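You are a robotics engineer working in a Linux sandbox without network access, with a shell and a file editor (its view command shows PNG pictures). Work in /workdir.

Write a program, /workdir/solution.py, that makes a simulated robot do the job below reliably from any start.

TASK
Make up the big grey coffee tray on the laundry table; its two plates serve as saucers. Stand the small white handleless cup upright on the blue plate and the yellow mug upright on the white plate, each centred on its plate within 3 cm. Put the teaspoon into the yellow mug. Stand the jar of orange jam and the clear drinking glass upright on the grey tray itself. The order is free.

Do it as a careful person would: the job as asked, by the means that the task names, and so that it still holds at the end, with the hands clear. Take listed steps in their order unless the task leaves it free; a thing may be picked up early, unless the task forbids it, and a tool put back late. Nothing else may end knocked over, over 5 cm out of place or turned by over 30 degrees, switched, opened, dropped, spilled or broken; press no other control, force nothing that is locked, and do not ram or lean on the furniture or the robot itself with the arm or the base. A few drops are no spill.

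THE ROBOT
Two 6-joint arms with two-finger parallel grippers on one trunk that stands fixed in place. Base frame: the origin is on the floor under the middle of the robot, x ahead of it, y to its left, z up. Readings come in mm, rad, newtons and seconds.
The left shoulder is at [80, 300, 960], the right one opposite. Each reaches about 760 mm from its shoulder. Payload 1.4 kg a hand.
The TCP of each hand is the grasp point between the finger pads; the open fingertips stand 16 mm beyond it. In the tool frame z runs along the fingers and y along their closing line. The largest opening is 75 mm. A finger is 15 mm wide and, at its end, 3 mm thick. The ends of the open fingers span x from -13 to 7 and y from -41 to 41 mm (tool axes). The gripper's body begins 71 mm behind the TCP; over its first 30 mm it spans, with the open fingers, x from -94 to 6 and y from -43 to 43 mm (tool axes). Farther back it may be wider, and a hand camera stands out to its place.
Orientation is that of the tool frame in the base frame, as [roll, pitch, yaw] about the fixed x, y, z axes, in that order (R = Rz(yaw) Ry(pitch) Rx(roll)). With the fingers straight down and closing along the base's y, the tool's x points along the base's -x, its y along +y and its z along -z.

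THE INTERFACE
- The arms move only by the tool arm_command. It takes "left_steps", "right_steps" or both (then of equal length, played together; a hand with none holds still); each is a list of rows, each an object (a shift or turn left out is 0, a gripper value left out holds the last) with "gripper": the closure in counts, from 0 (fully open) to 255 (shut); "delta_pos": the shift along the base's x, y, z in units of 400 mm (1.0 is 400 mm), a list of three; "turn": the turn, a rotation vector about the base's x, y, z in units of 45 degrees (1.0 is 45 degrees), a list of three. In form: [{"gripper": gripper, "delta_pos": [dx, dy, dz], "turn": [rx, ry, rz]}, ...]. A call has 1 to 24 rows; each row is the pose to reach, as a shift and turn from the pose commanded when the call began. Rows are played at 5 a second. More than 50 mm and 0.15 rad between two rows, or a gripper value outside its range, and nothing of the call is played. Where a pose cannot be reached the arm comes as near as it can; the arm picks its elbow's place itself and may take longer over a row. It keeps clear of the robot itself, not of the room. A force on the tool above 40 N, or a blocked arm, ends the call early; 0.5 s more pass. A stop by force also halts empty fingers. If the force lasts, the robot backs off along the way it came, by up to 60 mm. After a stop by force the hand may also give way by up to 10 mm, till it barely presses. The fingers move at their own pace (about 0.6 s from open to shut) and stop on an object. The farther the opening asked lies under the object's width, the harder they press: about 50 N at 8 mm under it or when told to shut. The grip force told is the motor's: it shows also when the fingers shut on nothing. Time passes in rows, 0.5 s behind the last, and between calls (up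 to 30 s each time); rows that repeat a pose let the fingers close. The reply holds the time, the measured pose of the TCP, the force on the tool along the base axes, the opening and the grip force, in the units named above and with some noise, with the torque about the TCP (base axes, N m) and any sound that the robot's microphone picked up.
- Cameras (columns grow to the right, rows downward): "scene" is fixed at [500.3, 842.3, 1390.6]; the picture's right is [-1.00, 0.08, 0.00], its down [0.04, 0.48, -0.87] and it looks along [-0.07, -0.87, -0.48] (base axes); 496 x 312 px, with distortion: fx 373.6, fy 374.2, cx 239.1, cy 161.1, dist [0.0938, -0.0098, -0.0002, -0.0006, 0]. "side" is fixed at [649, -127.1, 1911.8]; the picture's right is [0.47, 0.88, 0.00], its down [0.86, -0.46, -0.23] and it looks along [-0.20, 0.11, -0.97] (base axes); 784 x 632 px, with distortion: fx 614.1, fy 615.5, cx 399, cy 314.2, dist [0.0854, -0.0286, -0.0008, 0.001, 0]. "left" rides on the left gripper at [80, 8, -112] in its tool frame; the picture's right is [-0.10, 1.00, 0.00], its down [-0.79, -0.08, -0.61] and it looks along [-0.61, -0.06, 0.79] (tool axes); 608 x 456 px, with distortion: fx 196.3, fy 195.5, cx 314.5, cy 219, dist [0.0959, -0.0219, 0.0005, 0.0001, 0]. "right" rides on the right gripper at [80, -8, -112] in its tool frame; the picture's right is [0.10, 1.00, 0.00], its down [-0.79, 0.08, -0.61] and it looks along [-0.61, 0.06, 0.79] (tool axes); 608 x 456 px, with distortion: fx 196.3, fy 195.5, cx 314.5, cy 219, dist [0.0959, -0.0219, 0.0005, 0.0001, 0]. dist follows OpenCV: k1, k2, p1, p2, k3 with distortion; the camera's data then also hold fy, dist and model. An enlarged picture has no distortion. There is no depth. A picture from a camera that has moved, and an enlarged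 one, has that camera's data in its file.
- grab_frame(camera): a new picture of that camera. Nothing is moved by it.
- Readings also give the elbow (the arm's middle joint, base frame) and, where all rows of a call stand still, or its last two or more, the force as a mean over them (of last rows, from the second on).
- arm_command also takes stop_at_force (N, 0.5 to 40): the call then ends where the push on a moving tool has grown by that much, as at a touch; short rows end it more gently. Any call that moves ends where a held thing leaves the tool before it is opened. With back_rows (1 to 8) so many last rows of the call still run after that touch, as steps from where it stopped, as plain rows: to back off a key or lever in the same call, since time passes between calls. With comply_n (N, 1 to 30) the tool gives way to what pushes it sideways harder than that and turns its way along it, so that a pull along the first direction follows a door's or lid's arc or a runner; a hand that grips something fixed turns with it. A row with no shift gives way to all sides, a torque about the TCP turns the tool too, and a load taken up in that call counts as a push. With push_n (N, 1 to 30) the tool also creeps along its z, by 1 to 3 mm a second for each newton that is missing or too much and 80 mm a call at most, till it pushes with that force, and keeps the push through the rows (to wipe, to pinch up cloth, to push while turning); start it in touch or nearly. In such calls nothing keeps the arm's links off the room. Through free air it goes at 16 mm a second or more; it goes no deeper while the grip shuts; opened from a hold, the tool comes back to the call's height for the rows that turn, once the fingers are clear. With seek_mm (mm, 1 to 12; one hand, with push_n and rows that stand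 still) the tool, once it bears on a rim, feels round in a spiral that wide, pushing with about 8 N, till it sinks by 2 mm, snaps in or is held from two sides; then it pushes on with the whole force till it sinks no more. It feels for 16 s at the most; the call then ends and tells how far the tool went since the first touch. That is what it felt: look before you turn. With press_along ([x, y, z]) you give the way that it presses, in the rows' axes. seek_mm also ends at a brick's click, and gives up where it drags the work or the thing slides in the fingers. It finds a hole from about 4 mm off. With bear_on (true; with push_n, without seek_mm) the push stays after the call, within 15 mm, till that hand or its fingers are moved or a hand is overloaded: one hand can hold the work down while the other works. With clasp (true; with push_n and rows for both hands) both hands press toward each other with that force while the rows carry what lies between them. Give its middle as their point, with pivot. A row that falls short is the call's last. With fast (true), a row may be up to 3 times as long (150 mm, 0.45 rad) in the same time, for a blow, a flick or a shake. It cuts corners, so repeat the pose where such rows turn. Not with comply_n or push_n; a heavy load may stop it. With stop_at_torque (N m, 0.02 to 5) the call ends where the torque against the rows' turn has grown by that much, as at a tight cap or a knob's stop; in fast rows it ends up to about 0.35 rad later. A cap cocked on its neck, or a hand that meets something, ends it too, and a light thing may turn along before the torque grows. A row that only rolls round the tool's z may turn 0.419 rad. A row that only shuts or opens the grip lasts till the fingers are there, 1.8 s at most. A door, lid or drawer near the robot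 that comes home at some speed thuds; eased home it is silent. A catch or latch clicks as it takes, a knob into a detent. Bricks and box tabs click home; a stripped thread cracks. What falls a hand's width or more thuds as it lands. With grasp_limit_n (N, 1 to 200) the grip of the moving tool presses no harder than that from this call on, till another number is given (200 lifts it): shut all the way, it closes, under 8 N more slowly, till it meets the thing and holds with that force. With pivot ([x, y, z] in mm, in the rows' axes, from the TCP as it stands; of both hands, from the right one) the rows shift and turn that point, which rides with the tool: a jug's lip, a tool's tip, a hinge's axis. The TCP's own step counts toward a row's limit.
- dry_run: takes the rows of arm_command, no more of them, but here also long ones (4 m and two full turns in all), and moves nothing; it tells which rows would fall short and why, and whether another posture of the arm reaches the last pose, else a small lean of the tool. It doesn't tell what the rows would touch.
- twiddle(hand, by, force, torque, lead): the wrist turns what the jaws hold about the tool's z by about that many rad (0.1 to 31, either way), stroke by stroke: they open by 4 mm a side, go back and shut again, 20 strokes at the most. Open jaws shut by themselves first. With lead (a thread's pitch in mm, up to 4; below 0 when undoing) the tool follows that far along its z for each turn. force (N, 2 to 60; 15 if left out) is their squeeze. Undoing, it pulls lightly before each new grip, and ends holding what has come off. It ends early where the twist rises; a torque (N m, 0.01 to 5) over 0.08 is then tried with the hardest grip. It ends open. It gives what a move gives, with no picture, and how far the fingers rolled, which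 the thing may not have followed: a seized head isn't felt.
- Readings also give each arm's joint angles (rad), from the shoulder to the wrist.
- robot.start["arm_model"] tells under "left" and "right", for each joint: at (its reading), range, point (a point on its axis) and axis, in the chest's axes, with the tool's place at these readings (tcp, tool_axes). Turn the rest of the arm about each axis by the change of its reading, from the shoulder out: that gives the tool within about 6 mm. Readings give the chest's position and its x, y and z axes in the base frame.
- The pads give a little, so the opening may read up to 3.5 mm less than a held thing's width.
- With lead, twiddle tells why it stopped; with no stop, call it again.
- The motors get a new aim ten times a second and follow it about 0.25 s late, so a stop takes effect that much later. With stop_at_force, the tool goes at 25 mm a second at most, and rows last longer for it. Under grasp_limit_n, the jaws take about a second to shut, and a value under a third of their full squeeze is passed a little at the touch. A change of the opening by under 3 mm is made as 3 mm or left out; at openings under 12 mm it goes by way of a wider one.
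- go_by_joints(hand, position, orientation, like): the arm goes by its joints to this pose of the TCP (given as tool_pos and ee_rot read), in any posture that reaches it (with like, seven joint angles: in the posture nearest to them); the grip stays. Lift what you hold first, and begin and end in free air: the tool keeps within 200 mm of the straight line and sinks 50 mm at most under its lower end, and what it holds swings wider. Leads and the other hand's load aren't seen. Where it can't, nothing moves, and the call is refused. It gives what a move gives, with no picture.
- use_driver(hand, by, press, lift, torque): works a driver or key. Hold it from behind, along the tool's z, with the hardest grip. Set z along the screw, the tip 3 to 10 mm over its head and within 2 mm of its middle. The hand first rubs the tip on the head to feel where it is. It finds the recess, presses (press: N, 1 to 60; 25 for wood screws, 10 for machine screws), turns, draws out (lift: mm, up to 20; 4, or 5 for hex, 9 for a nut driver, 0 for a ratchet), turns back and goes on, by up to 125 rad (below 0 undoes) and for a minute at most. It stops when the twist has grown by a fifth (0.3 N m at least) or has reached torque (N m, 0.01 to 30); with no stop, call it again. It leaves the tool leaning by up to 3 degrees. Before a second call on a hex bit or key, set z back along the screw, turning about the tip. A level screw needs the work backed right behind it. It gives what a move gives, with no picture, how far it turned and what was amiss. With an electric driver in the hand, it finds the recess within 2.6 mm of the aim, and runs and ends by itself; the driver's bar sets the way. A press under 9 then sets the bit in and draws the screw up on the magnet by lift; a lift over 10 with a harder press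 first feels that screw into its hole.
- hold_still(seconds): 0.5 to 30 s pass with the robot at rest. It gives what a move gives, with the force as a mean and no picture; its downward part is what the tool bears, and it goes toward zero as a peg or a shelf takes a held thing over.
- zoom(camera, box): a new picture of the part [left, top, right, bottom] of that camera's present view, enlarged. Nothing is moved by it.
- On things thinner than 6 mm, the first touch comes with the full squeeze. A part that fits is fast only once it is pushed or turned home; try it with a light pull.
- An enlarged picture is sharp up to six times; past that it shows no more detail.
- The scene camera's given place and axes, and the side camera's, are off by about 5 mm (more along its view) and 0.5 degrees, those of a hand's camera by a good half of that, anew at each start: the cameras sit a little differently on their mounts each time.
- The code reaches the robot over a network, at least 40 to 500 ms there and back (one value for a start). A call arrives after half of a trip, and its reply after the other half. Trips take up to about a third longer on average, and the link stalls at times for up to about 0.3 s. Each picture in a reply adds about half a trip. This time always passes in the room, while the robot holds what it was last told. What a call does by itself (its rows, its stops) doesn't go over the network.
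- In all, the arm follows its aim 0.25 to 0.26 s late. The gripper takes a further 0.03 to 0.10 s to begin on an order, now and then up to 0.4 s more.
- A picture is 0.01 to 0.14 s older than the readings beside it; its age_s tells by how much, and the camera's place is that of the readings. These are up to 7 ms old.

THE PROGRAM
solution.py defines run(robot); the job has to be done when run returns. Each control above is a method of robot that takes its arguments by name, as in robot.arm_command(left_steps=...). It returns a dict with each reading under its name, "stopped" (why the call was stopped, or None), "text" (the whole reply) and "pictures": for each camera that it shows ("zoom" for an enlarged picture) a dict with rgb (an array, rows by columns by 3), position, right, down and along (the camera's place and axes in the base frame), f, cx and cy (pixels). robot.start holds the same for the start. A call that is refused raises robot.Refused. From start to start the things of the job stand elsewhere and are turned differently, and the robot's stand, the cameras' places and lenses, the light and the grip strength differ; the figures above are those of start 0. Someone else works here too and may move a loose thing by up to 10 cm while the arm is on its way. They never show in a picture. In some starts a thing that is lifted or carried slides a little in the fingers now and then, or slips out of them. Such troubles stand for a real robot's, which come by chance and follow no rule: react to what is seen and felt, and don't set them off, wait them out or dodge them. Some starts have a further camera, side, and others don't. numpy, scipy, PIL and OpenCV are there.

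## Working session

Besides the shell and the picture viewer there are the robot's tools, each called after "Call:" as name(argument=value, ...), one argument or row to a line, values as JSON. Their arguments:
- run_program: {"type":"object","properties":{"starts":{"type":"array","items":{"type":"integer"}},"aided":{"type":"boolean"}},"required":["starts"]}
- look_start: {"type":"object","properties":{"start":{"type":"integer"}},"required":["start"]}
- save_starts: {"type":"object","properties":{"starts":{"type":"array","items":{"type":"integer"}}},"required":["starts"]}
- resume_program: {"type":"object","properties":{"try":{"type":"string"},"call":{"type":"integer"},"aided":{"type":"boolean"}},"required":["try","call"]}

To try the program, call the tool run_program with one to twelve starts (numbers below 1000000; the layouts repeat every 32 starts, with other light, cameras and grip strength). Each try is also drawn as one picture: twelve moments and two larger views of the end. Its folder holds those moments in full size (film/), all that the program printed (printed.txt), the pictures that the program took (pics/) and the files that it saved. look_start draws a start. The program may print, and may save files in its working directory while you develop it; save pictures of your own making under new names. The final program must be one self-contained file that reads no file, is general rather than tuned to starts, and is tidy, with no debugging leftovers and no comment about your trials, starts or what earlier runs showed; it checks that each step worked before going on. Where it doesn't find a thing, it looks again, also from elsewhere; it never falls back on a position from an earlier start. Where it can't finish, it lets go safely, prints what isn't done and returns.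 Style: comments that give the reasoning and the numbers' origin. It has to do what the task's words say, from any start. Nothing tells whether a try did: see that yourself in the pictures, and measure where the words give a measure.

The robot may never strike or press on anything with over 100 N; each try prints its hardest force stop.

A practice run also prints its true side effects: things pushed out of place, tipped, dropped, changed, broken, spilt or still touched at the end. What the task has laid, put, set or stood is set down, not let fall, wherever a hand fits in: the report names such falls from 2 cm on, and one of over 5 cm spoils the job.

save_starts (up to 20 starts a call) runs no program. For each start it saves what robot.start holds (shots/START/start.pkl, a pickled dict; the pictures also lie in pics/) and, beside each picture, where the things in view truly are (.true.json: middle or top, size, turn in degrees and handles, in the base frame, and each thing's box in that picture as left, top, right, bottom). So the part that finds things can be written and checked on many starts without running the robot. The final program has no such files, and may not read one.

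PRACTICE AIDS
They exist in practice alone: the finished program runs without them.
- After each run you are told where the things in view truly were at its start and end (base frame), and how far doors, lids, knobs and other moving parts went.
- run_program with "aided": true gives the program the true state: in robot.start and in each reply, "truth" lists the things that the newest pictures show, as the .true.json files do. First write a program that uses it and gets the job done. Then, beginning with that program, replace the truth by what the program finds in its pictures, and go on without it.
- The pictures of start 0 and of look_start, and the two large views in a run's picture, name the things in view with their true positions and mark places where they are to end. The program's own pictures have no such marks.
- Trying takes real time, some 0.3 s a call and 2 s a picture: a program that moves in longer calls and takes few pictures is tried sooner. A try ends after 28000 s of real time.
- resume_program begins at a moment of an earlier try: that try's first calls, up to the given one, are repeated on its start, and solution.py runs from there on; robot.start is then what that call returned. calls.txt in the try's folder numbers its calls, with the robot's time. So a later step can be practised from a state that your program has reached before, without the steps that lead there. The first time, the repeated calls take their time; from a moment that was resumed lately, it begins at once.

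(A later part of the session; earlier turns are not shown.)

```bash
cd /workdir && wc -l src/*.py && cat src/g_job.py
```

```text
  167 src/a_geometry.py
  206 src/b_shapes.py
  258 src/c_vision.py
  355 src/d_world.py
  144 src/e_arm.py
  151 src/f_plan.py
  293 src/g_job.py
   98 src/z_dev.py
 1672 total


# ------------------------------------------------------------------------------------------------ the job

# The mug goes first, while the front of the tray is empty; the spoon has to leave that front before
# the jar and the glass stand there.
GOALS = {'mug': 'white plate', 'cup': 'blue plate', 'spoon': 'mug', 'jar': 'tray', 'glass': 'tray'}
TRIES = 5
# Poses to overlook the table from: heading (degrees inward), reach, height and tilt. The first is where an
# idle arm waits, out of the other's way; the others look more steeply, inward and outward.
LOOKOUTS = (6, 200, 1150, 42), (28, 300, 1130, 30), (-20, 300, 1130, 30)


class Job:
    def __init__(self, robot):
        self.robot, self.world = robot, World(robot)
        self.things, self.arms = self.world.things, self.world.arms
        self.busy = None       # the arm that is out over the table
        self.origin = None     # the tool's pose and the surface's height where the held thing was taken

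    def held(self):
        return next((thing for thing in self.things.values() if thing.arm), None)

    # ---- getting about and looking

    def travel(self, arm, goal, higher=0.0):
        """Takes an arm to a true pose, or by a raised shoulder that many mm over it, round all that is known."""
        if self.busy not in (None, arm):
            self.park(self.busy)
        self.busy = arm
        joints = arm.joints_for(goal) + SHOULDER_UP * higher / norm(place_of(goal) - arm_root(arm.side))
        arm.follow(route(self.world, arm, joints, 20), 22 if self.held() else 40)

    def park(self, arm, lookout=LOOKOUTS[0]):
        self.travel(arm, arm.lookout(*lookout))
        self.busy = None

    def begin(self):
        for arm in self.arms.values():
            # The hand may stand between things, so it first goes straight up; up there it has to tilt.
            start = arm.pose()
            heading = heading_of(place_of(start) - arm_root(arm.side))
            lifted = raised(start, 155)
            lifted[:3, :3] = (spin(Z, heading) @ spin(Y, -30 * DEG) @ spin(Z, -heading) @ start)[:3, :3]
            arm.straight(lifted, 35)
            self.park(arm)
            views = self.world.take(arm.name, transform(arm.pose(), box((-40, 14), (-45, 45), (-35, 20))))
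            self.world.fit(views, [arm.fingers], final=True)

    def overview(self):
        """Checks the whole table with the hands clear, and from elsewhere too as long as something is missing."""
        if self.busy:
            self.park(self.busy)
        self.world.survey()
        for lookout in LOOKOUTS[1:]:
            if any(thing.missing() for thing in self.things.values()) or not set(self.arms) <= set(self.world.aligned):
                for arm in self.arms.values():
                    self.park(arm, lookout)
                self.world.survey()
                for arm in self.arms.values():
                    self.park(arm)

    def sight(self, arm, *things):
        self.world.look(arm, *things)
        for thing in things:
            if thing.lost:
                raise Trouble('the %s is not seen where it should be' % thing.name)

    # ---- places and grips

    def tray_spot(self, thing, near):
        """A free place on the tray's floor, near that point if there is a choice."""
        tray = self.things['tray']
        inside = vectors(*grid(*(np.arange(-half, half + 1, 5) for half in Tray.FLAT)), 0)
        places = transform(tray.pose(), inside)[:, :2]
        room = (Tray.FLAT - np.abs(inside[:, :2])).min(1) - thing.shape.radius
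        taken = list(obstacles(self.world, [thing]))
        if thing.name == 'jar' and not self.is_done('glass'):      # the nearest place is left to the glass
            taken.append((self.tray_spot(self.things['glass'], near), SHAPES['glass'].radius, np.inf))
        for middle, radius, top in taken:
            gap = norm(places - middle[:2], axis=1) - radius - thing.shape.radius
            room = np.minimum(room, gap if top < TABLE + 40 else gap / 2)      # fingers must fit beside tall things
        return np.r_[places[np.argmax(np.minimum(room, 20) - 0.03 * norm(places - near[:2], axis=1))], TRAY_FLOOR]

    def spot(self, thing, goal, arm):
        """Where the thing is to stand on a plate or the tray; on its way by the tray, where both arms reach."""
        if goal.name != 'tray':
            return np.r_[goal.place()[:2], PLATE_WELL]
        return self.tray_spot(thing, arm_root(arm.side if GOALS[thing.name] == 'tray' else 0))

    def plan(self, thing):
        """The arm, the grip and the goal for a thing; the goal is the tray if no arm reaches both thing and plate."""
        arms = [arm for arm in self.arms.values() if arm.name in self.world.aligned]
        for goal in (self.things[GOALS[thing.name]], self.things['tray']):
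            plans = {arm: plan_spoon(self.world, arm) if thing.name == 'spoon'
                     else plan_vessel(self.world, arm, thing, self.spot(thing, goal, arm)) for arm in arms}
            arm = max(arms, key=lambda arm: plans[arm][1], default=None)
            if arm and plans[arm][1] > 0:
                return arm, plans[arm][0], goal
        raise Trouble('no grip on the %s is within reach' % thing.name)

    # ---- the steps

    def approach(self, thing):
        """Brings an open hand over the thing, and follows it if it is moved meanwhile."""
        for _ in range(4):
            arm, grip, goal = self.plan(thing)
            planned_at = thing.pose()
            arm.grip(OPENING[thing.name])
            # The first look is from over the tallest thing, in case one of them stands in the way by now.
            for higher in (max(TABLE + 150 - HOVER - grip[Z, 3], 10), 0):
                self.travel(arm, raised(thing.moved_since(planned_at) @ grip, HOVER), higher)
                self.sight(arm, thing)
                if norm(thing.place() - place_of(planned_at)) > 12:
                    break
            else:
                return arm, thing.moved_since(planned_at) @ grip, goal
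        raise Trouble('the %s keeps moving' % thing.name)

    def take(self, thing):
        """Grips and lifts the thing, and gives the goal that this grip suits."""
        arm, grip, goal = self.approach(thing)
        planned_at = thing.pose()
        if thing.name == 'spoon':
            arm.touch_down(grip)
        else:
            arm.descend(grip)
        self.sight(arm, thing)
        miss = place_of(inv(arm.pose()) @ thing.moved_since(planned_at) @ grip)
        TRACE('miss', miss)
        if norm(miss) > 10:
            raise Trouble('the fingers did not get round the %s' % thing.name)
        self.origin = arm.pose(), thing.hull()[:, Z].min()
        thing.put(inv(arm.pose()) @ thing.pose(), SLIDE, arm)
        arm.grip(0)
        TRACE('width', thing.name, arm.opening)
        self.feel_load(thing)
        arm.rise(25)
        self.watch_load(thing)
        return goal

    @staticmethod
    def holds(thing):
        """Empty fingers shut to nothing; a wall or the handle holds them 1.5 to 9 mm apart, the lid 60 mm."""
        low, high = (50, 66) if thing.name == 'jar' else (0.7, 16)
        return low < thing.arm.opening < high

    def feel_load(self, thing):
        if not self.holds(thing):
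            raise Trouble('the fingers do not hold the %s' % thing.name)

    def watch_load(self, thing, *others):
        """Measures how the held thing lies in the fingers now."""
        self.feel_load(thing)
        thing.put(thing.local(), SLIDE, thing.arm)
        self.sight(thing.arm, thing, *others)

    def stand(self, thing, goal):
        """Stands the held vessel upright on a plate or the tray."""
        arm = thing.arm
        spot = self.spot(thing, goal, arm)
        for _ in range(4):
            put, quality = plan_put(self.world, arm, thing, spot)
            TRACE('put', spot, quality)
            if quality <= 0:
                raise Trouble('held like this, the %s does not get to its place' % thing.name)
            self.travel(arm, raised(put, PUT_HOVER))
            self.watch_load(thing, *[goal] * (goal.name != 'tray'))
            spot = self.spot(thing, goal, arm)
            if norm(thing.place()[:2] - spot[:2]) < 20 and thing.tilt() < 8 * DEG:
                break
        else:
            raise Trouble('the %s does not come over its place' % thing.name)
        arm.touch_down(levelled(shift(*spot - thing.place()) @ thing.pose(), spot[Z]) @ inv(thing.local()))
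        self.watch_load(thing)
        TRACE('stands', thing.place() - spot)
        if thing.hull()[:, Z].min() - spot[Z] > 6 or thing.tilt() > 10 * DEG:
            raise Trouble('the %s does not come to stand' % thing.name)
        rest = levelled(thing.pose(), spot[Z])
        arm.grip(FULL_OPENING if thing.name == 'jar' else 30)
        thing.stand(rest)
        arm.rise(HOVER)
        self.sight(arm, thing)

    def dip(self, spoon, mug):
        """Stands the held spoon in the mug, bowl down, and lets it lean on the rim."""
        def aim():
            return mug.moved_since(mug_at) @ standing @ inv(spoon.local())

        def tip():
            return transform(spoon.pose(), Spoon.SPINE)[-1] - mug.place()

        arm = spoon.arm
        for _ in range(4):
            dip, quality = plan_dip(self.world, arm, spoon.local())
            TRACE('dip', quality, (dip @ spoon.local())[:3, X], dip[:3, Z])
            if quality <= 0:
                raise Trouble('held like this, the spoon does not get into the mug')
            mug_at, standing = mug.pose(), dip @ spoon.local()
            self.travel(arm, raised(dip, DIP_HOVER))
            self.watch_load(spoon, mug)
            if norm(place_of(aim() - arm.pose())[:2]) < 20 and norm(turn_between(arm.pose(), aim())) < 8 * DEG:
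                break
        else:
            raise Trouble('the spoon does not come over the mug')
        arm.descend(raised(aim(), 70))
        self.watch_load(spoon, mug)
        TRACE('tip', tip())
        if norm(tip()[:2]) > 25:       # the mouth is 33 mm in radius
            raise Trouble('the spoon misses the mug')
        if not arm.descend(raised(aim(), 2), 4):
            raise Trouble('the spoon does not go down into the mug')
        self.feel_load(spoon)
        TRACE('tip', tip())
        rest = spoon.pose()
        arm.grip(OPENING['spoon'])
        spoon.put(rest, SLIDE)
        arm.straight(raised(arm.pose() @ shift(z=-45), 25))      # back off the handle
        self.travel(arm, arm.pose(), 70)
        self.sight(arm, mug, spoon)

    def put_back(self, thing):
        """Sets the held thing down where it came from, with the hand as it was then."""
        arm, (grip, surface) = thing.arm, self.origin
        lowest = transform(grip @ thing.local(), thing.shape.surface())[:, Z].min()
        put = raised(grip, max(surface - lowest, 0))
        self.travel(arm, raised(put, PUT_HOVER))
        arm.touch_down(put)

    def recover(self, keep):
        """After a trouble: gets the hand clear and takes stock. With keep, a thing that is still held stays so."""
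        thing = self.held()
        if thing and self.holds(thing):
            thing.arm.rise(DIP_HOVER / 2 if thing.name == 'spoon' else 25)
            if keep:
                return
            self.put_back(thing)
        if thing:
            thing.arm.grip(OPENING[thing.name])
            thing.stand(levelled(thing.pose(), TABLE))
            thing.lost = True
        if self.busy:
            self.busy.rise(HOVER)
        self.overview()

    # ---- the whole

    def is_done(self, name):
        thing, goal = self.things[name], self.things[GOALS[name]]
        if thing.missing() or goal.missing() or thing.arm:
            return False
        if name == 'spoon':
            return thing.leans()
        if goal.name == 'tray':
            return abs(thing.place()[Z] - TRAY_FLOOR) < 2
        return norm(thing.place()[:2] - goal.place()[:2]) < 20      # 30 mm are allowed

    def next_thing(self, tries):
        for name, goal in GOALS.items():
            if not (self.is_done(name) or tries[name] >= TRIES or self.things[name].missing() or self.things[goal].missing()):
                return self.things[name]
        return None

    def do(self):
        """Works until a look at the whole table shows nothing left that could be tried."""
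        tries, goal, mishaps = dict.fromkeys(GOALS, 0), None, 0
        pending, checked = [self.begin], False
        while mishaps < 5 * TRIES:
            thing, fresh_grip = self.held() or self.next_thing(tries), not self.held()
            try:
                if pending:
                    pending.pop()()
                elif thing:
                    tries[thing.name] += 1
                    checked = False
                    goal = self.take(thing) if fresh_grip else goal
                    (self.dip if thing.name == 'spoon' else self.stand)(thing, goal)
                elif checked:
                    break
                else:
                    self.overview()
                    checked = True
            except (Trouble, self.robot.Refused) as trouble:
                print('Trouble:', trouble)
                TRACE('TROUBLE', trouble)
                mishaps += 1
                pending = [functools.partial(self.recover, keep=fresh_grip)]
        left = [name for name in GOALS if not self.is_done(name)]
        print('Not done: ' + ', '.join('the %s (%s)' % (name, GOALS[name]) for name in left) if left else 'The tray is made up.')


def run(robot):
    Job(robot).do()
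```

```bash
cd /workdir && cat src/a_geometry.py src/b_shapes.py
```

```text
"""Makes up the coffee tray: cup and mug on their plates, spoon in the mug, jar and glass on the tray.

The arms' readings are off by degrees, so nothing rests on them alone. Outline models of the things are
fitted to the pictures, and one Kalman filter holds both the things' places and the errors of arms and
cameras. Every move is planned from that estimate, and every step is checked by a new look.

Lengths are in mm, angles in rad, poses are 4x4 matrices (or stacks of them) in the base frame.
"""
import functools
import itertools

import cv2
import numpy as np
from numpy.linalg import inv, norm
from scipy.spatial.transform import Rotation

DEG = np.pi / 180
X, Y, Z = 0, 1, 2


class Trouble(Exception):
    """A step did not go as planned; the caller looks again and starts it anew."""


# ---------------------------------------------------------------------------------------------- geometry

def vectors(*parts):
    """Stacks coordinates, numbers or arrays alike, along a new last axis."""
    return np.stack(np.broadcast_arrays(*parts), -1).astype(float)


def grid(*values):
    """All combinations of the values, one array per argument."""
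    return [v.ravel() for v in np.meshgrid(*values, indexing='ij')]


def shift(x=0, y=0, z=0):
    offset = vectors(x, y, z)
    pose = np.tile(np.eye(4), offset.shape[:-1] + (1, 1))
    pose[..., :3, 3] = offset
    return pose


def spin(axis, angle):
    i, j = (axis + 1) % 3, (axis + 2) % 3
    pose = np.tile(np.eye(4), np.shape(angle) + (1, 1))
    pose[..., i, i] = pose[..., j, j] = np.cos(angle)
    pose[..., j, i] = np.sin(angle)
    pose[..., i, j] = -np.sin(angle)
    return pose


def frame(position, rotation_vector):
    pose = shift(*position)
    pose[:3, :3] = Rotation.from_rotvec(rotation_vector).as_matrix()
    return pose


def place_of(pose):
    return pose[..., :3, 3]


def turn_between(a, b):
    """The rotation vector, in base axes, that turns pose a into pose b."""
    return Rotation.from_matrix(b[..., :3, :3] @ a[..., :3, :3].swapaxes(-1, -2)).as_rotvec()


def transform(pose, points):
    return points @ pose[..., :3, :3].swapaxes(-1, -2) + pose[..., None, :3, 3]


def blend(a, b, share):
    """The pose that share of the way from a to b, on a straight line."""
    pose = frame((0, 0, 0), share * turn_between(a, b)) @ a
    pose[:3, 3] = place_of(a) + share * (place_of(b) - place_of(a))
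    return pose


def raised(poses, height):
    return shift(z=height) @ poses


def heading_of(vector):
    return np.arctan2(vector[..., Y], vector[..., X])


def levelled(pose, height):
    """The same place and heading, but upright at that height."""
    return shift(*place_of(pose)[:2], height) @ spin(Z, heading_of(pose[:3, X]))


def pointing(heading, tilt, roll=0):
    """Fingers tilted from straight down toward the heading, with the hand's camera trailing."""
    return spin(Z, heading) @ spin(Y, np.pi - tilt) @ spin(X, roll)


# ------------------------------------------------------------------------------------------------ the arm
# Link lengths and joint ranges are those of robot.start["arm_model"], less its fixed third joint.
# side is +1 for the left arm and -1 for its mirror image.

UPPER_ARM, FOREARM, FOREARM_KINK, NECK, SHOULDER_OFFSET = 264.0, 252.2, 0.2402, 74.0, 20.0
WRIST = np.array([-44.0, 0.0, -166.3])
JOINT_LOW = np.array([-2.58, -1.535, 0.035, -1.535, 0.035, -2.059])
JOINT_HIGH = np.array([3.01, 2.059, 3.054, 1.535, 3.106, 2.059])


def arm_root(side):
    return np.array([60.0, 300.0 * side, 960.0])


def forward(joints, side):
    """The frames of shoulder, elbow, neck, wrist and tool at these joint angles."""
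    q = np.moveaxis(joints, -1, 0)
    shoulder = shift(*arm_root(side)) @ spin(Z, -side * q[0]) @ shift(SHOULDER_OFFSET) @ spin(Y, q[1])
    elbow = shoulder @ shift(z=UPPER_ARM) @ spin(Y, q[2] - FOREARM_KINK)
    neck = elbow @ shift(z=FOREARM) @ spin(Y, q[3] + FOREARM_KINK)
    wrist = neck @ shift(z=NECK) @ spin(X, side * (np.pi / 2 - q[4])) @ spin(Z, -side * q[5])
    return shoulder, elbow, neck, wrist, wrist @ shift(*-WRIST)


def inverse(tool, side):
    """Elbow-up joint angles for tool poses; a pose out of reach gives a stretched elbow."""
    wrist = place_of(tool @ shift(*WRIST)) - arm_root(side)
    heading = heading_of(wrist)
    local = spin(Z, -heading) @ tool
    pitch = np.arctan2(local[..., X, Z], local[..., Z, Z]) % (2 * np.pi)
    local = spin(Y, -pitch) @ local
    swing = np.arctan2(-local[..., Y, Z], local[..., Z, Z])
    roll = np.arctan2(-local[..., X, Y], local[..., X, X])
    out = norm(wrist[..., :2], axis=-1) - SHOULDER_OFFSET - NECK * np.sin(pitch)
    up = wrist[..., Z] - NECK * np.cos(pitch)
    bend = np.arccos(np.clip((out**2 + up**2 - UPPER_ARM**2 - FOREARM**2) / (2 * UPPER_ARM * FOREARM), -1, 1))
    lift = np.arctan2(out, up) - np.arctan2(FOREARM * np.sin(bend), UPPER_ARM + FOREARM * np.cos(bend))
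    elbow = bend + FOREARM_KINK
    return vectors(-side * heading, lift, elbow, pitch - lift - elbow, np.pi / 2 - side * swing, -side * roll)


def joint_room(joints):
    """How far the nearest joint is from its stop; an elbow bent by under 0.25 rad counts as at a stop."""
    room = np.minimum(joints - JOINT_LOW, JOINT_HIGH - joints).min(-1)
    return np.minimum(room, joints[..., 2] - FOREARM_KINK - 0.25)


def box(xs, ys, zs):
    return vectors(*grid(xs, ys, zs))


def filled(corners, spacing=14):
    """Points on all lines between the corners of a convex part: dense enough to stand for its surface."""
    lines = [np.linspace(a, b, int(norm(b - a) / spacing) + 2) for a, b in itertools.combinations(corners, 2)]
    points = np.vstack(lines)
    _, first = np.unique(np.round(points / (0.7 * spacing)), axis=0, return_index=True)
    return np.vstack([corners, points[first]])


# The hand in its tool frame, from the gripper's description and measured in the cameras' pictures.
FINGERTIP, PADS = 16, 9
FINGER = filled(np.array([(6, 0, 16), (-6, 0, 16), (6, 3, 16), (-6, 3, 16), (15, 0, -45), (15, 22, -45),
                          (-45, 0, -32), (-45, 20, -32)], float), 8)
FINGER_ROOT = filled(box((-90, 16), (0, 26), (-62, -42)))
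PALM = [filled(box((-96, 8), (-45, 45), (-101, -60))), filled(box((-77, -11), (-33, 33), (-240, -101)), 22)]
CAMERA_BRACKET = [filled(box((-15, 80), (-10, 10), (-126, -106))), filled(box((74, 106), (-24, 24), (-130, -96)))]
FULL_OPENING = 75.0


def fingers(opening):
    return [(part + (0, opening / 2, 0)) * (1, side, 1) for part in (FINGER, FINGER_ROOT) for side in (1, -1)]


# --------------------------------------------------------------------------------------------- the things
# Sizes come from fitting these outlines to enlarged pictures. Each shape has its origin under its middle.
# A colour is (log red/green, log blue/green), which shade and brightness hardly change.

TABLE = 860.0
TRAY_FLOOR = TABLE + 4
PLATE_WELL = TRAY_FLOOR + 4.5


def arc(radius, height, middle, half, count):
    """Points and tangents of a level arc, for each of the middle angles."""
    angle = middle[:, None] + np.reshape(half, (-1, 1)) * (2 * np.arange(count) + 1 - count) / count
    cos, sin = np.cos(angle), np.sin(angle)
    return vectors(radius * cos, radius * sin, height), vectors(-sin, cos, 0)


def stroke(start, end, count):
    """Points and tangents of straight lines."""
    start, along = np.atleast_2d(start)[:, None], np.atleast_2d(np.subtract(end, start))[:, None]
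    points = start + along * (np.arange(count)[:, None] + 0.5) / count
    return points, np.broadcast_to(along / norm(along, axis=-1, keepdims=True), points.shape)


def joined(pieces):
    return [np.concatenate(column, 1) for column in zip(*pieces)]


def beaded(points, tangents, eyes, bead):
    """A rolled edge shows its outline one bead radius outside of its centre line."""
    outward = np.cross(tangents, eyes[:, None] - points)
    return points + bead * outward / norm(outward, axis=-1, keepdims=True), tangents


class Shape:
    radius = height = 0      # of the upright cylinder that holds it
    foot = 0                 # radius of what it stands on
    usual = 0                # the evidence that it gives where it truly is; wrong places give under half of it
    colour = None
    turns = 0                # range of headings that look different
    rests = [np.eye(4)]      # the ways it can rest on a level surface
    tall = False             # hides what lies behind it
    faint = False            # needs an enlargement even from close by
    signed = False           # its contrast is one number that is higher inside, which tells it from shadows

    def contrast(self, view):
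        """The picture in which its edges are sought."""
        return view.image

    def outline(self, eyes):
        """Edge points and their tangents as seen from each of the eyes, all in the shape's own frame."""
        raise NotImplementedError

    def skin(self, eyes):
        """Points that show the shape's colour to each of the eyes."""
        raise NotImplementedError

    def surface(self):
        """Points that enclose the shape."""
        return np.vstack([arc(self.foot + (self.radius - self.foot) * share, self.height * share, np.zeros(1), np.pi, 20)[0][0]
                          for share in (0, 0.5, 1)])

    def holds(self, hold, opening):
        """The poses, in the tool's frame, that the shape may take when the fingers close on it in this one."""
        return shift(z=np.array([0, 14])) @ hold


class Vessel(Shape):
    """A cone from foot to rim."""
    tall = True

    def __init__(self, foot, rim, height, wall, colour, usual):
        self.foot, self.radius, self.height, self.wall = foot, rim, height, wall
        self.colour, self.usual, self.faint = colour, usual, usual < 0.25
        self.flare = np.arctan2(rim - foot, height)

    @staticmethod
    def flanks(eyes, low, high, count):
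        """The two lines where the eyes graze a cone between two (radius, height), and the side seen between."""
        (r0, z0), (r1, z1) = low, high
        facing = heading_of(eyes)
        at_eye_level = r0 + (r1 - r0) / (z1 - z0) * (eyes[:, Z] - z0)
        half = np.arccos(np.clip(at_eye_level / (norm(eyes[:, :2], axis=1) + 1e-6), -1, 0.95))
        lines = [stroke(vectors(r0 * np.cos(a), r0 * np.sin(a), z0), vectors(r1 * np.cos(a), r1 * np.sin(a), z1), count)
                 for a in (facing + half, facing - half)]
        return lines, facing, half

    def outline(self, eyes):
        lines, facing, half = self.flanks(eyes, (self.foot, 3), (self.radius, self.height), 10)
        return joined(lines + [arc(self.foot, 1, facing, half, 14), arc(self.radius, self.height, facing, np.pi, 36)])

    def mouth(self):
        return arc(self.radius - self.wall - 2, self.height, np.zeros(1), np.pi, 20)[0][0]

    def skin(self, eyes):
        facing = heading_of(eyes)
        return joined([arc(self.foot + (self.radius - self.foot) * share, self.height * share, facing, 1.0, 5)
                       for share in (0.3, 0.75)])[0]


class Jar(Vessel):
    LID_RADIUS, LID_LOW, LID_TOP = 29.4, 92.3, 106.0

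    def outline(self, eyes):
        body, facing, half = self.flanks(eyes, (self.radius, 8), (self.radius, 70), 8)
        lid, _, lid_half = self.flanks(eyes, (self.LID_RADIUS, self.LID_LOW), (self.LID_RADIUS, self.LID_TOP), 2)
        return joined(body + lid + [arc(self.foot, 5, facing, half, 14),
                                    arc(self.LID_RADIUS, self.LID_TOP, facing, np.pi, 28),
                                    arc(self.LID_RADIUS, self.LID_LOW, facing, lid_half, 12)])


class Plate(Shape):
    radius, height, foot, usual, signed = 100, 22, 60, 0.55, True
    WELL_RADIUS = 57

    def __init__(self, colour, channels):
        self.colour, self.channels = colour, np.float32(channels)

    def contrast(self, view):
        return view.image @ self.channels

    def outline(self, eyes):
        return beaded(*arc(98.5, 18.6, np.zeros(len(eyes)), np.pi, 60), eyes, 1.0)

    def skin(self, eyes):
        return arc(80, 15, np.zeros(len(eyes)), np.pi, 16)[0]


class Tray(Shape):
    HALF, CORNER, BEAD_HEIGHT, BEAD = np.array([185.5, 230.4]), 33.6, 15.9, 4.9
    FLAT = np.array([170.0, 215.0])
    radius, height, turns, usual, signed = 290, 21, np.pi, 0.35, True

    def contrast(self, view):
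        return 100 * (view.hue[..., 1] - view.hue[..., 0])     # grey against wood, lit or shaded

    def outline(self, eyes):
        pieces = []
        for k, corner in enumerate(((1, 1), (-1, 1), (-1, -1), (1, -1))):
            points, tangents = arc(self.CORNER, self.BEAD_HEIGHT, np.array([(k + 0.5) * np.pi / 2]), np.pi / 4, 5)
            pieces.append((points + np.append((self.HALF - self.CORNER) * corner, 0), tangents))
        pieces += [stroke(pieces[k - 1][0][0, -1], pieces[k][0][0, 0], 20) for k in range(4)]
        points, tangents = (np.repeat(part, len(eyes), 0) for part in joined(pieces))
        return beaded(points, tangents, eyes, self.BEAD)


class Spoon(Shape):
    # Along its x from the handle's end to the bowl's tip, as it lies: x, half width, height of the edges,
    # and how far the underside hangs below them.
    PROFILE = np.array([(-70, 1.5, 2.8, 1.6), (-66, 4, 2.3, 1.6), (-58, 4.7, 1.8, 1.6), (-49, 4.5, 2.4, 1.6),
                        (-40, 4.2, 3.5, 1.6), (-30, 3.7, 5.4, 1.6), (-20, 3.2, 7.3, 1.6), (-10, 2.7, 9.2, 1.6),
                        (0, 2.2, 11, 1.6), (8, 2, 12.4, 1.6), (16, 1.9, 13.4, 1.6), (23, 2.5, 13, 1.6),
                        (28, 9, 10.5, 3), (32, 11.8, 9.5, 5), (36, 13.2, 9, 6.5), (41, 14.1, 8.7, 7.8),
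                        (46, 14.4, 8.6, 8.6), (52, 13.7, 8.6, 8.4), (57, 12.3, 8.6, 7.6), (61, 10.5, 8.7, 6.4),
                        (65, 7.8, 8.9, 4.5), (69.5, 2, 9.2, 1.2)])
    SPINE = PROFILE[:, :3] * (1, 0, 1)
    GRIP = shift(-32, 0, 4.6) @ spin(Y, -0.2)      # where the handle is taken, with x along it
    # Face down it rocks on its neck, toward the handle's end or the tip.
    rests = [np.eye(4)] + [shift(16) @ spin(Y, rock) @ spin(X, np.pi) @ shift(-16, 0, -13.4) for rock in (-0.12, 0.08)]
    radius, height, foot, turns, usual, faint = 70, 14, 16, 2 * np.pi, 0.26, True

    def outline(self, eyes):
        x, half_width, height, depth = self.PROFILE.T
        pieces = []
        for side in (1, -1):       # each cross section is half an ellipse, which the eye grazes on both sides
            across = side * half_width * (eyes[:, Z:] - height)
            under = np.maximum(side * depth * eyes[:, Y:Z], 0)
            scale = np.hypot(across, under) + 1e-9
            line = vectors(x, half_width * across / scale, height - depth * under / scale)
            along = np.diff(line, axis=1)
            pieces.append((line[:, 1:] - along / 2, along / norm(along, axis=-1, keepdims=True)))
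        return joined(pieces)

    def surface(self):
        return np.vstack([self.PROFILE[:, :3], self.PROFILE[:, :3] * (1, -1, 1), [(46, 0, 0)]])

    def holds(self, hold, opening):
        """Pinched by its edges (7 mm apart), the flat handle may roll until the pads lie on its faces (1.5 mm)."""
        grip = hold @ self.GRIP
        in_line = shift(grip[X, 3], 0, PADS) @ spin(Y, np.arctan2(-grip[Z, X], grip[X, X]))
        holds = in_line @ spin(X, np.arange(4) * np.pi / 2) @ inv(self.GRIP)
        return holds[(np.abs(holds[:, Y, Z]) > 0.5) == (opening < 3.5)]


class Fingers(Shape):
    """The open fingers' edges as their own camera sees them; they tell how that camera sits on its mount."""
    EDGES = np.array([[(-10, 37, 11), (-40, 38.3, -26)], [(6, 40, 14), (10, 41, -10)], [(10.5, 41, -14), (14, 45, -35)]])

    def outline(self, eyes):
        return joined([stroke(*(edge * (1, side, 1)), 10) for edge in self.EDGES for side in (1, -1)])


SHAPES = {
    'blue plate': Plate((-0.42, 0.38), (-1, 0, 1)),
    'white plate': Plate((0.0, -0.02), (0.4, 0.4, 0.4)),
    'tray': Tray(),
    'mug': Vessel(36.6, 37.4, 82, 4, (0.19, -0.92), 0.37),
    'jar': Jar(35.8, 36.2, 106, 0, (0.4, -0.55), 0.29),
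    'cup': Vessel(33.9, 44.1, 79, 4, None, 0.36),
    'glass': Vessel(33.7, 40.0, 105, 2, None, 0.23),
    'spoon': Spoon(),
}
# The mug's handle in the mug's frame: the middle line of its loop.
MUG_HANDLE = np.array([(50, 0, 68), (62, 0, 66), (70, 0, 56), (72, 0, 45), (69, 0, 33), (60, 0, 24), (50, 0, 21)], float)
MUG_BOTTOM = 6.0
```

```bash
cd /workdir && cat src/c_vision.py
```

```text
# ------------------------------------------------------------------------------------------- the estimate

class Filter:
    """All that is not known exactly; each owner keeps a slot of indices into it.

    prior and cov hold what earlier pictures told; mean is the best guess with the present ones.
    """

    def __init__(self):
        self.mean, self.prior, self.cov = np.zeros(0), np.zeros(0), np.zeros((0, 0))

    def add(self, sigma, mean=0):
        slot = len(self.mean) + np.arange(len(sigma))
        self.mean, self.prior, self.cov = (np.pad(a, (0, len(slot))) for a in (self.mean, self.prior, self.cov))
        self.forget(slot, sigma)
        self.mean[slot] = self.prior[slot] = mean
        return slot

    def forget(self, slot, sigma, keep=0.0):
        """Fades a slot toward zero mean and the given spread."""
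        self.mean[slot] *= keep
        self.prior[slot] *= keep
        self.cov[slot] *= keep
        self.cov[:, slot] *= keep
        self.cov[slot, slot] += (1 - keep**2) * np.square(sigma)

    def twists(self, owner):
        """How each unknown shifts and turns the owner's pose (6 rows, about the base's origin)."""
        result, back, step = np.zeros((6, len(self.mean))), inv(owner.pose()), 1e-5
        for i in owner.slots():
            self.mean[i] += step
            change = (owner.pose() @ back - np.eye(4)) / step
            self.mean[i] -= step
            result[:, i] = *change[:3, 3], change[2, 1], change[0, 2], change[1, 0]
        return result


def spread(mm, degrees):
    """Standard deviations of a pose's shift and turn."""
    return np.r_[np.broadcast_to(mm, 3), np.broadcast_to(degrees, 3) * DEG]


class Piece:
    """Something whose pose is estimated: fixed in the room, or riding on an arm's tool."""

    def __init__(self, state):
        self.state, self.slot = state, state.add(np.ones(6))
        self.anchor = self.arm = None

    def put(self, anchor, sigma, arm=None):
        self.anchor, self.arm = anchor, arm
        self.state.forget(self.slot, sigma)

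    def slots(self):
        return np.r_[self.slot, self.arm.slots()] if self.arm else self.slot

    def local(self):
        """The pose in the frame that carries it."""
        return self.anchor @ frame(*self.state.mean[self.slot].reshape(2, 3))

    def pose(self):
        return self.arm.pose() @ self.local() if self.arm else self.local()


class Thing(Piece):
    def __init__(self, state, name, shape):
        super().__init__(state)
        self.name, self.shape = name, shape
        self.lost = False    # its place is the last one known, and it was seen not to be there any more

    def stand(self, pose, mm=8.0):
        """Takes it to be at rest near this pose, so only its place on the surface and its heading are open."""
        self.put(pose, spread((mm, mm, 0.3), (0.1, 0.1, 3 if self.shape.turns else 0.1)))

    def place(self):
        return place_of(self.pose())

    def tilt(self):
        return np.arccos(min(self.pose()[Z, Z], 1))

    def moved_since(self, pose):
        """The motion that took it from that pose to its present one; a round thing's turn is left out."""
        return self.pose() @ inv(pose) if self.shape.turns else shift(*self.place() - place_of(pose))

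    def missing(self):
        return self.anchor is None or self.lost

    def leans(self):
        """Whether it stands on end by itself, as the spoon does in the mug."""
        return self.anchor is not None and self.arm is None and self.pose()[Z, X] < -0.5

    def hull(self):
        return transform(self.pose(), self.shape.surface())


def camera_pose(picture):
    pose = shift(*picture['position'])
    pose[:3, :3] = Rotation.from_matrix(np.array([picture[k] for k in ('right', 'down', 'along')]).T).as_matrix()
    return pose


class View:
    """One picture, the camera that took it, and the edge maps made from it."""
    BINS = 8

    def __init__(self, picture, camera):
        self.camera = camera
        self.focal = np.array([picture['f'], picture.get('fy', picture['f'])])
        self.centre = np.array([picture['cx'], picture['cy']])
        self.lens = np.array(picture.get('dist', np.zeros(5)))
        self.size = np.array(picture['rgb'].shape[1::-1])
        self.image = cv2.GaussianBlur(picture['rgb'].astype(np.float32), (0, 0), 0.8)
        level = np.log(self.image + 12)      # the offset keeps the grain of dark parts out of the hue
        self.hue = level[..., ::2] - level[..., 1:2]
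        self.maps, self.covers, self.eye = {}, {}, camera.pose()

    def project(self, points):
        """Pixels of points given in the camera's frame (OpenCV's lens model)."""
        ray = points[..., :2] / np.maximum(points[..., 2:], 1)
        r2 = np.minimum(ray[..., :1]**2 + ray[..., 1:]**2, 4)
        k1, k2, p1, p2 = self.lens[:4]
        bent = ray * (1 + k1 * r2 + k2 * r2**2 + 2 * (p2 * ray[..., :1] + p1 * ray[..., 1:])) + r2 * (p2, p1)
        return bent * self.focal + self.centre

    def silhouette(self, points):
        """The pixel polygon that a convex part covers, or None where it lies behind the camera."""
        points = transform(inv(self.eye), points)
        points = points[points[:, Z] > 8]
        return cv2.convexHull(np.clip(self.project(points), -9999, 9999).astype(np.int32)) if len(points) > 2 else None

    def free(self, thing, anywhere=False):
        """The pixels where this thing is not hidden by the robot or by a nearer thing, or by any if it may be anywhere."""
        def distance(piece):
            return norm(piece.place() - place_of(self.eye))

        free = np.zeros(self.size[::-1], np.uint8)
        free[4:-4, 4:-4] = 1
        beneath = anywhere or not (thing.shape.tall or thing.arm or thing.place()[Z] > TABLE + 30)
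        for other, polygons in self.covers.items():
            if other is thing or isinstance(thing.shape, Fingers):
                continue
            holder = other and (thing.name, other.name) == ('spoon', 'mug')
            if other is None or other.arm or holder or beneath or distance(other) < distance(thing):
                cover = np.zeros_like(free)
                for polygon in polygons:
                    cv2.fillConvexPoly(cover, polygon, 1)
                    cv2.polylines(cover, [polygon], True, 1, 5)
                mouth = self.silhouette(transform(other.pose(), other.shape.mouth())) if holder else None
                if mouth is not None:
                    cv2.fillConvexPoly(cover, mouth, 0)
                free &= 1 - cover
        return free

    def lookup(self, pixels):
        """Row and column indices; what lies outside the picture falls on its border, which is never free."""
        index = np.clip(pixels + 0.5, 0, self.size - 1).astype(np.int16)
        return index[..., 1], index[..., 0]

    def edge_maps(self, shape, slack, low, high):
        """For each direction, in a part of the picture: how much more edge than usual lies within slack pixels."""
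        layer = shape.contrast(self)[low[0]:high[0], low[1]:high[1]]
        dx, dy = (cv2.Sobel(layer, -1, i, 1 - i, scale=1 / 8) for i in (1, 0))
        angles = np.arange(2 * self.BINS if shape.signed else self.BINS, dtype=np.float32) * (np.pi / self.BINS)
        slopes = (dx * np.cos(angle) + dy * np.sin(angle) for angle in angles)
        slopes = [slope if shape.signed else np.sqrt(cv2.transform(slope * slope, np.ones((1, 3)))) for slope in slopes]
        maps = []
        for k, slope in enumerate(slopes):
            edge = np.maximum(slope - np.abs(slopes[k - self.BINS // 2]), 0)
            edge = cv2.dilate(edge / (edge + 6), np.ones((2 * slack - 1,) * 2))   # 6: a faint edge's slope
            edge = cv2.blur(edge, (slack // 2 * 2 + 1,) * 2)
            maps.append(np.int8(127 * (edge - cv2.blur(edge, (8 * slack + 9,) * 2))))
        return np.array(maps)

    def edges(self, shape, slack, directions, rows, columns):
        """The edge maps' values at these pixels; each shape's latest maps are kept for its next question."""
        slack = int(round(1.5 ** np.clip(np.round(np.log(slack) / np.log(1.5)), 0, 7)))
        first, last = np.array([rows.min(), columns.min()]), np.array([rows.max(), columns.max()])
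        known_slack, low, high, maps = self.maps.get(shape, (None,) * 4)
        if known_slack != slack or (first < low).any() or (last >= high).any():
            low, high = np.maximum(first - 6 * slack - 10, 0), last + 6 * slack + 10
            maps = self.edge_maps(shape, slack, low, high)
            self.maps[shape] = slack, low, high, maps
        return maps[directions % len(maps), rows - low[0], columns - low[1]] / np.float32(127)

    def likeness(self, pixels, colour):
        """1 where the pixels have that colour, falling to 0; the cameras' casts are about 0.05."""
        gap = norm(self.hue[self.lookup(pixels)] - colour, axis=-1)
        return np.exp(-0.5 * (gap / (0.1 + 0.3 * norm(colour)))**2)

    def marks(self, shape, seen_from, free, thin):
        """For poses in the camera's frame: the outline's directions and pixels, which show, and the colour evidence."""
        eyes = -(place_of(seen_from)[:, None] @ seen_from[:, :3, :3])[:, 0]
        points, tangents = (part[:, ::thin] for part in shape.outline(eyes))
        pixels = self.project(transform(seen_from, points))
        along = self.project(transform(seen_from, points + tangents)) - pixels
        inward = np.int8(np.round(np.arctan2(-along[..., 0], along[..., 1]) * self.BINS / np.pi))
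        rows, columns = self.lookup(pixels)
        colour = np.zeros(len(eyes))
        if shape.colour:
            pixels = self.project(transform(seen_from, shape.skin(eyes)))
            colour = 0.25 * ((self.likeness(pixels, shape.colour) - 0.5) * free[self.lookup(pixels)]).mean(1)
        return inward, rows, columns, free[rows, columns] > 0, colour

    def evidence(self, thing, poses, slack_mm, free, thin=1):
        """For each pose of the thing: the mean edge and colour evidence, and the share of its outline in sight."""
        shape, to_camera, result = thing.shape, inv(self.eye), np.zeros((2, len(poses)))
        origins = transform(to_camera, place_of(poses))
        margin = (shape.radius + shape.height) * self.focal / np.maximum(origins[:, Z:], 1)
        near = np.flatnonzero((origins[:, Z] > 30)
                              & (np.abs(self.project(origins) - self.size / 2) < self.size / 2 + margin).all(1))
        if len(near):
            parts = [self.marks(shape, to_camera @ poses[chunk], free, thin)
                     for chunk in np.array_split(near, len(near) // 1000 + 1)]
            inward, rows, columns, shown, colour = map(np.concatenate, zip(*parts))
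            edges = np.zeros(shown.shape, np.float32)
            if shown.any():
                slack = 1 + slack_mm * self.focal[0] / max(np.median(origins[near, Z]), 100)
                edges[shown] = self.edges(shape, slack, inward[shown], rows[shown], columns[shown])
            result[:, near] = edges.mean(1) + colour, shown.mean(1)
        return result

    def offsets(self, thing, reach, free):
        """Finds the edge beside each outline point, within about reach mm.

        Gives the points, their pixels per mm across the edge, the edge's offset in pixels and its weight.
        """
        pose, to_camera = thing.pose(), inv(self.eye)
        points, tangents = (part[0] for part in thing.shape.outline(place_of(inv(pose) @ self.eye)[None]))
        points, ahead = transform(pose, points), transform(pose, points + tangents)
        local = transform(to_camera, points)
        shown = (free[self.lookup(self.project(local))] > 0) & (local[:, Z] > 30)
        if shown.sum() < 6:
            return None
        points, local, ahead = points[shown], local[shown], ahead[shown]
        pixels = self.project(local)
        along = self.project(transform(to_camera, ahead)) - pixels
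        along /= norm(along, axis=1, keepdims=True) + 1e-9
        across = along[:, ::-1] * (1, -1)
        gain = np.stack([((self.project(local + axis) - pixels) * across).sum(1) for axis in to_camera[:3, :3].T], 1)
        scale = norm(gain, axis=1)
        width = np.hypot(reach * scale, 0.7)
        count = int(np.clip(3 * np.median(width), 4, 60))
        steps = np.arange(-count - 1, count + 2)
        line = pixels[:, None] + steps[:, None] * across[:, None]
        layer = thing.shape.contrast(self)
        profile = sum(cv2.remap(layer, (line + k * along[:, None]).astype(np.float32), None, cv2.INTER_LINEAR,
                                borderMode=cv2.BORDER_REPLICATE) for k in (-2, 0, 2)) / 3
        slope = profile[:, 2:] - profile[:, :-2]
        slope = np.maximum(slope, 0) if thing.shape.signed else norm(slope, axis=2)
        before, here, after, steps = slope[:, :-2], slope[:, 1:-1], slope[:, 2:], steps[2:-2]
        merit = (here >= after) * (here > before) * here**2 / (here**2 + 20**2)
        merit = merit * np.exp(-0.5 * (steps / width[:, None])**2)
        best = np.arange(len(points)), merit.argmax(1)
        fine = 0.5 * (before - after)[best] / np.minimum((before - 2 * here + after)[best], -1e-3)
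        # Neighbouring points err alike, so each counts a quarter; the models are good to 0.5 mm.
        return points, gain, steps[best[1]] + np.clip(fine, -1, 1), merit[best] / (4 * width**2 + scale**2)
```

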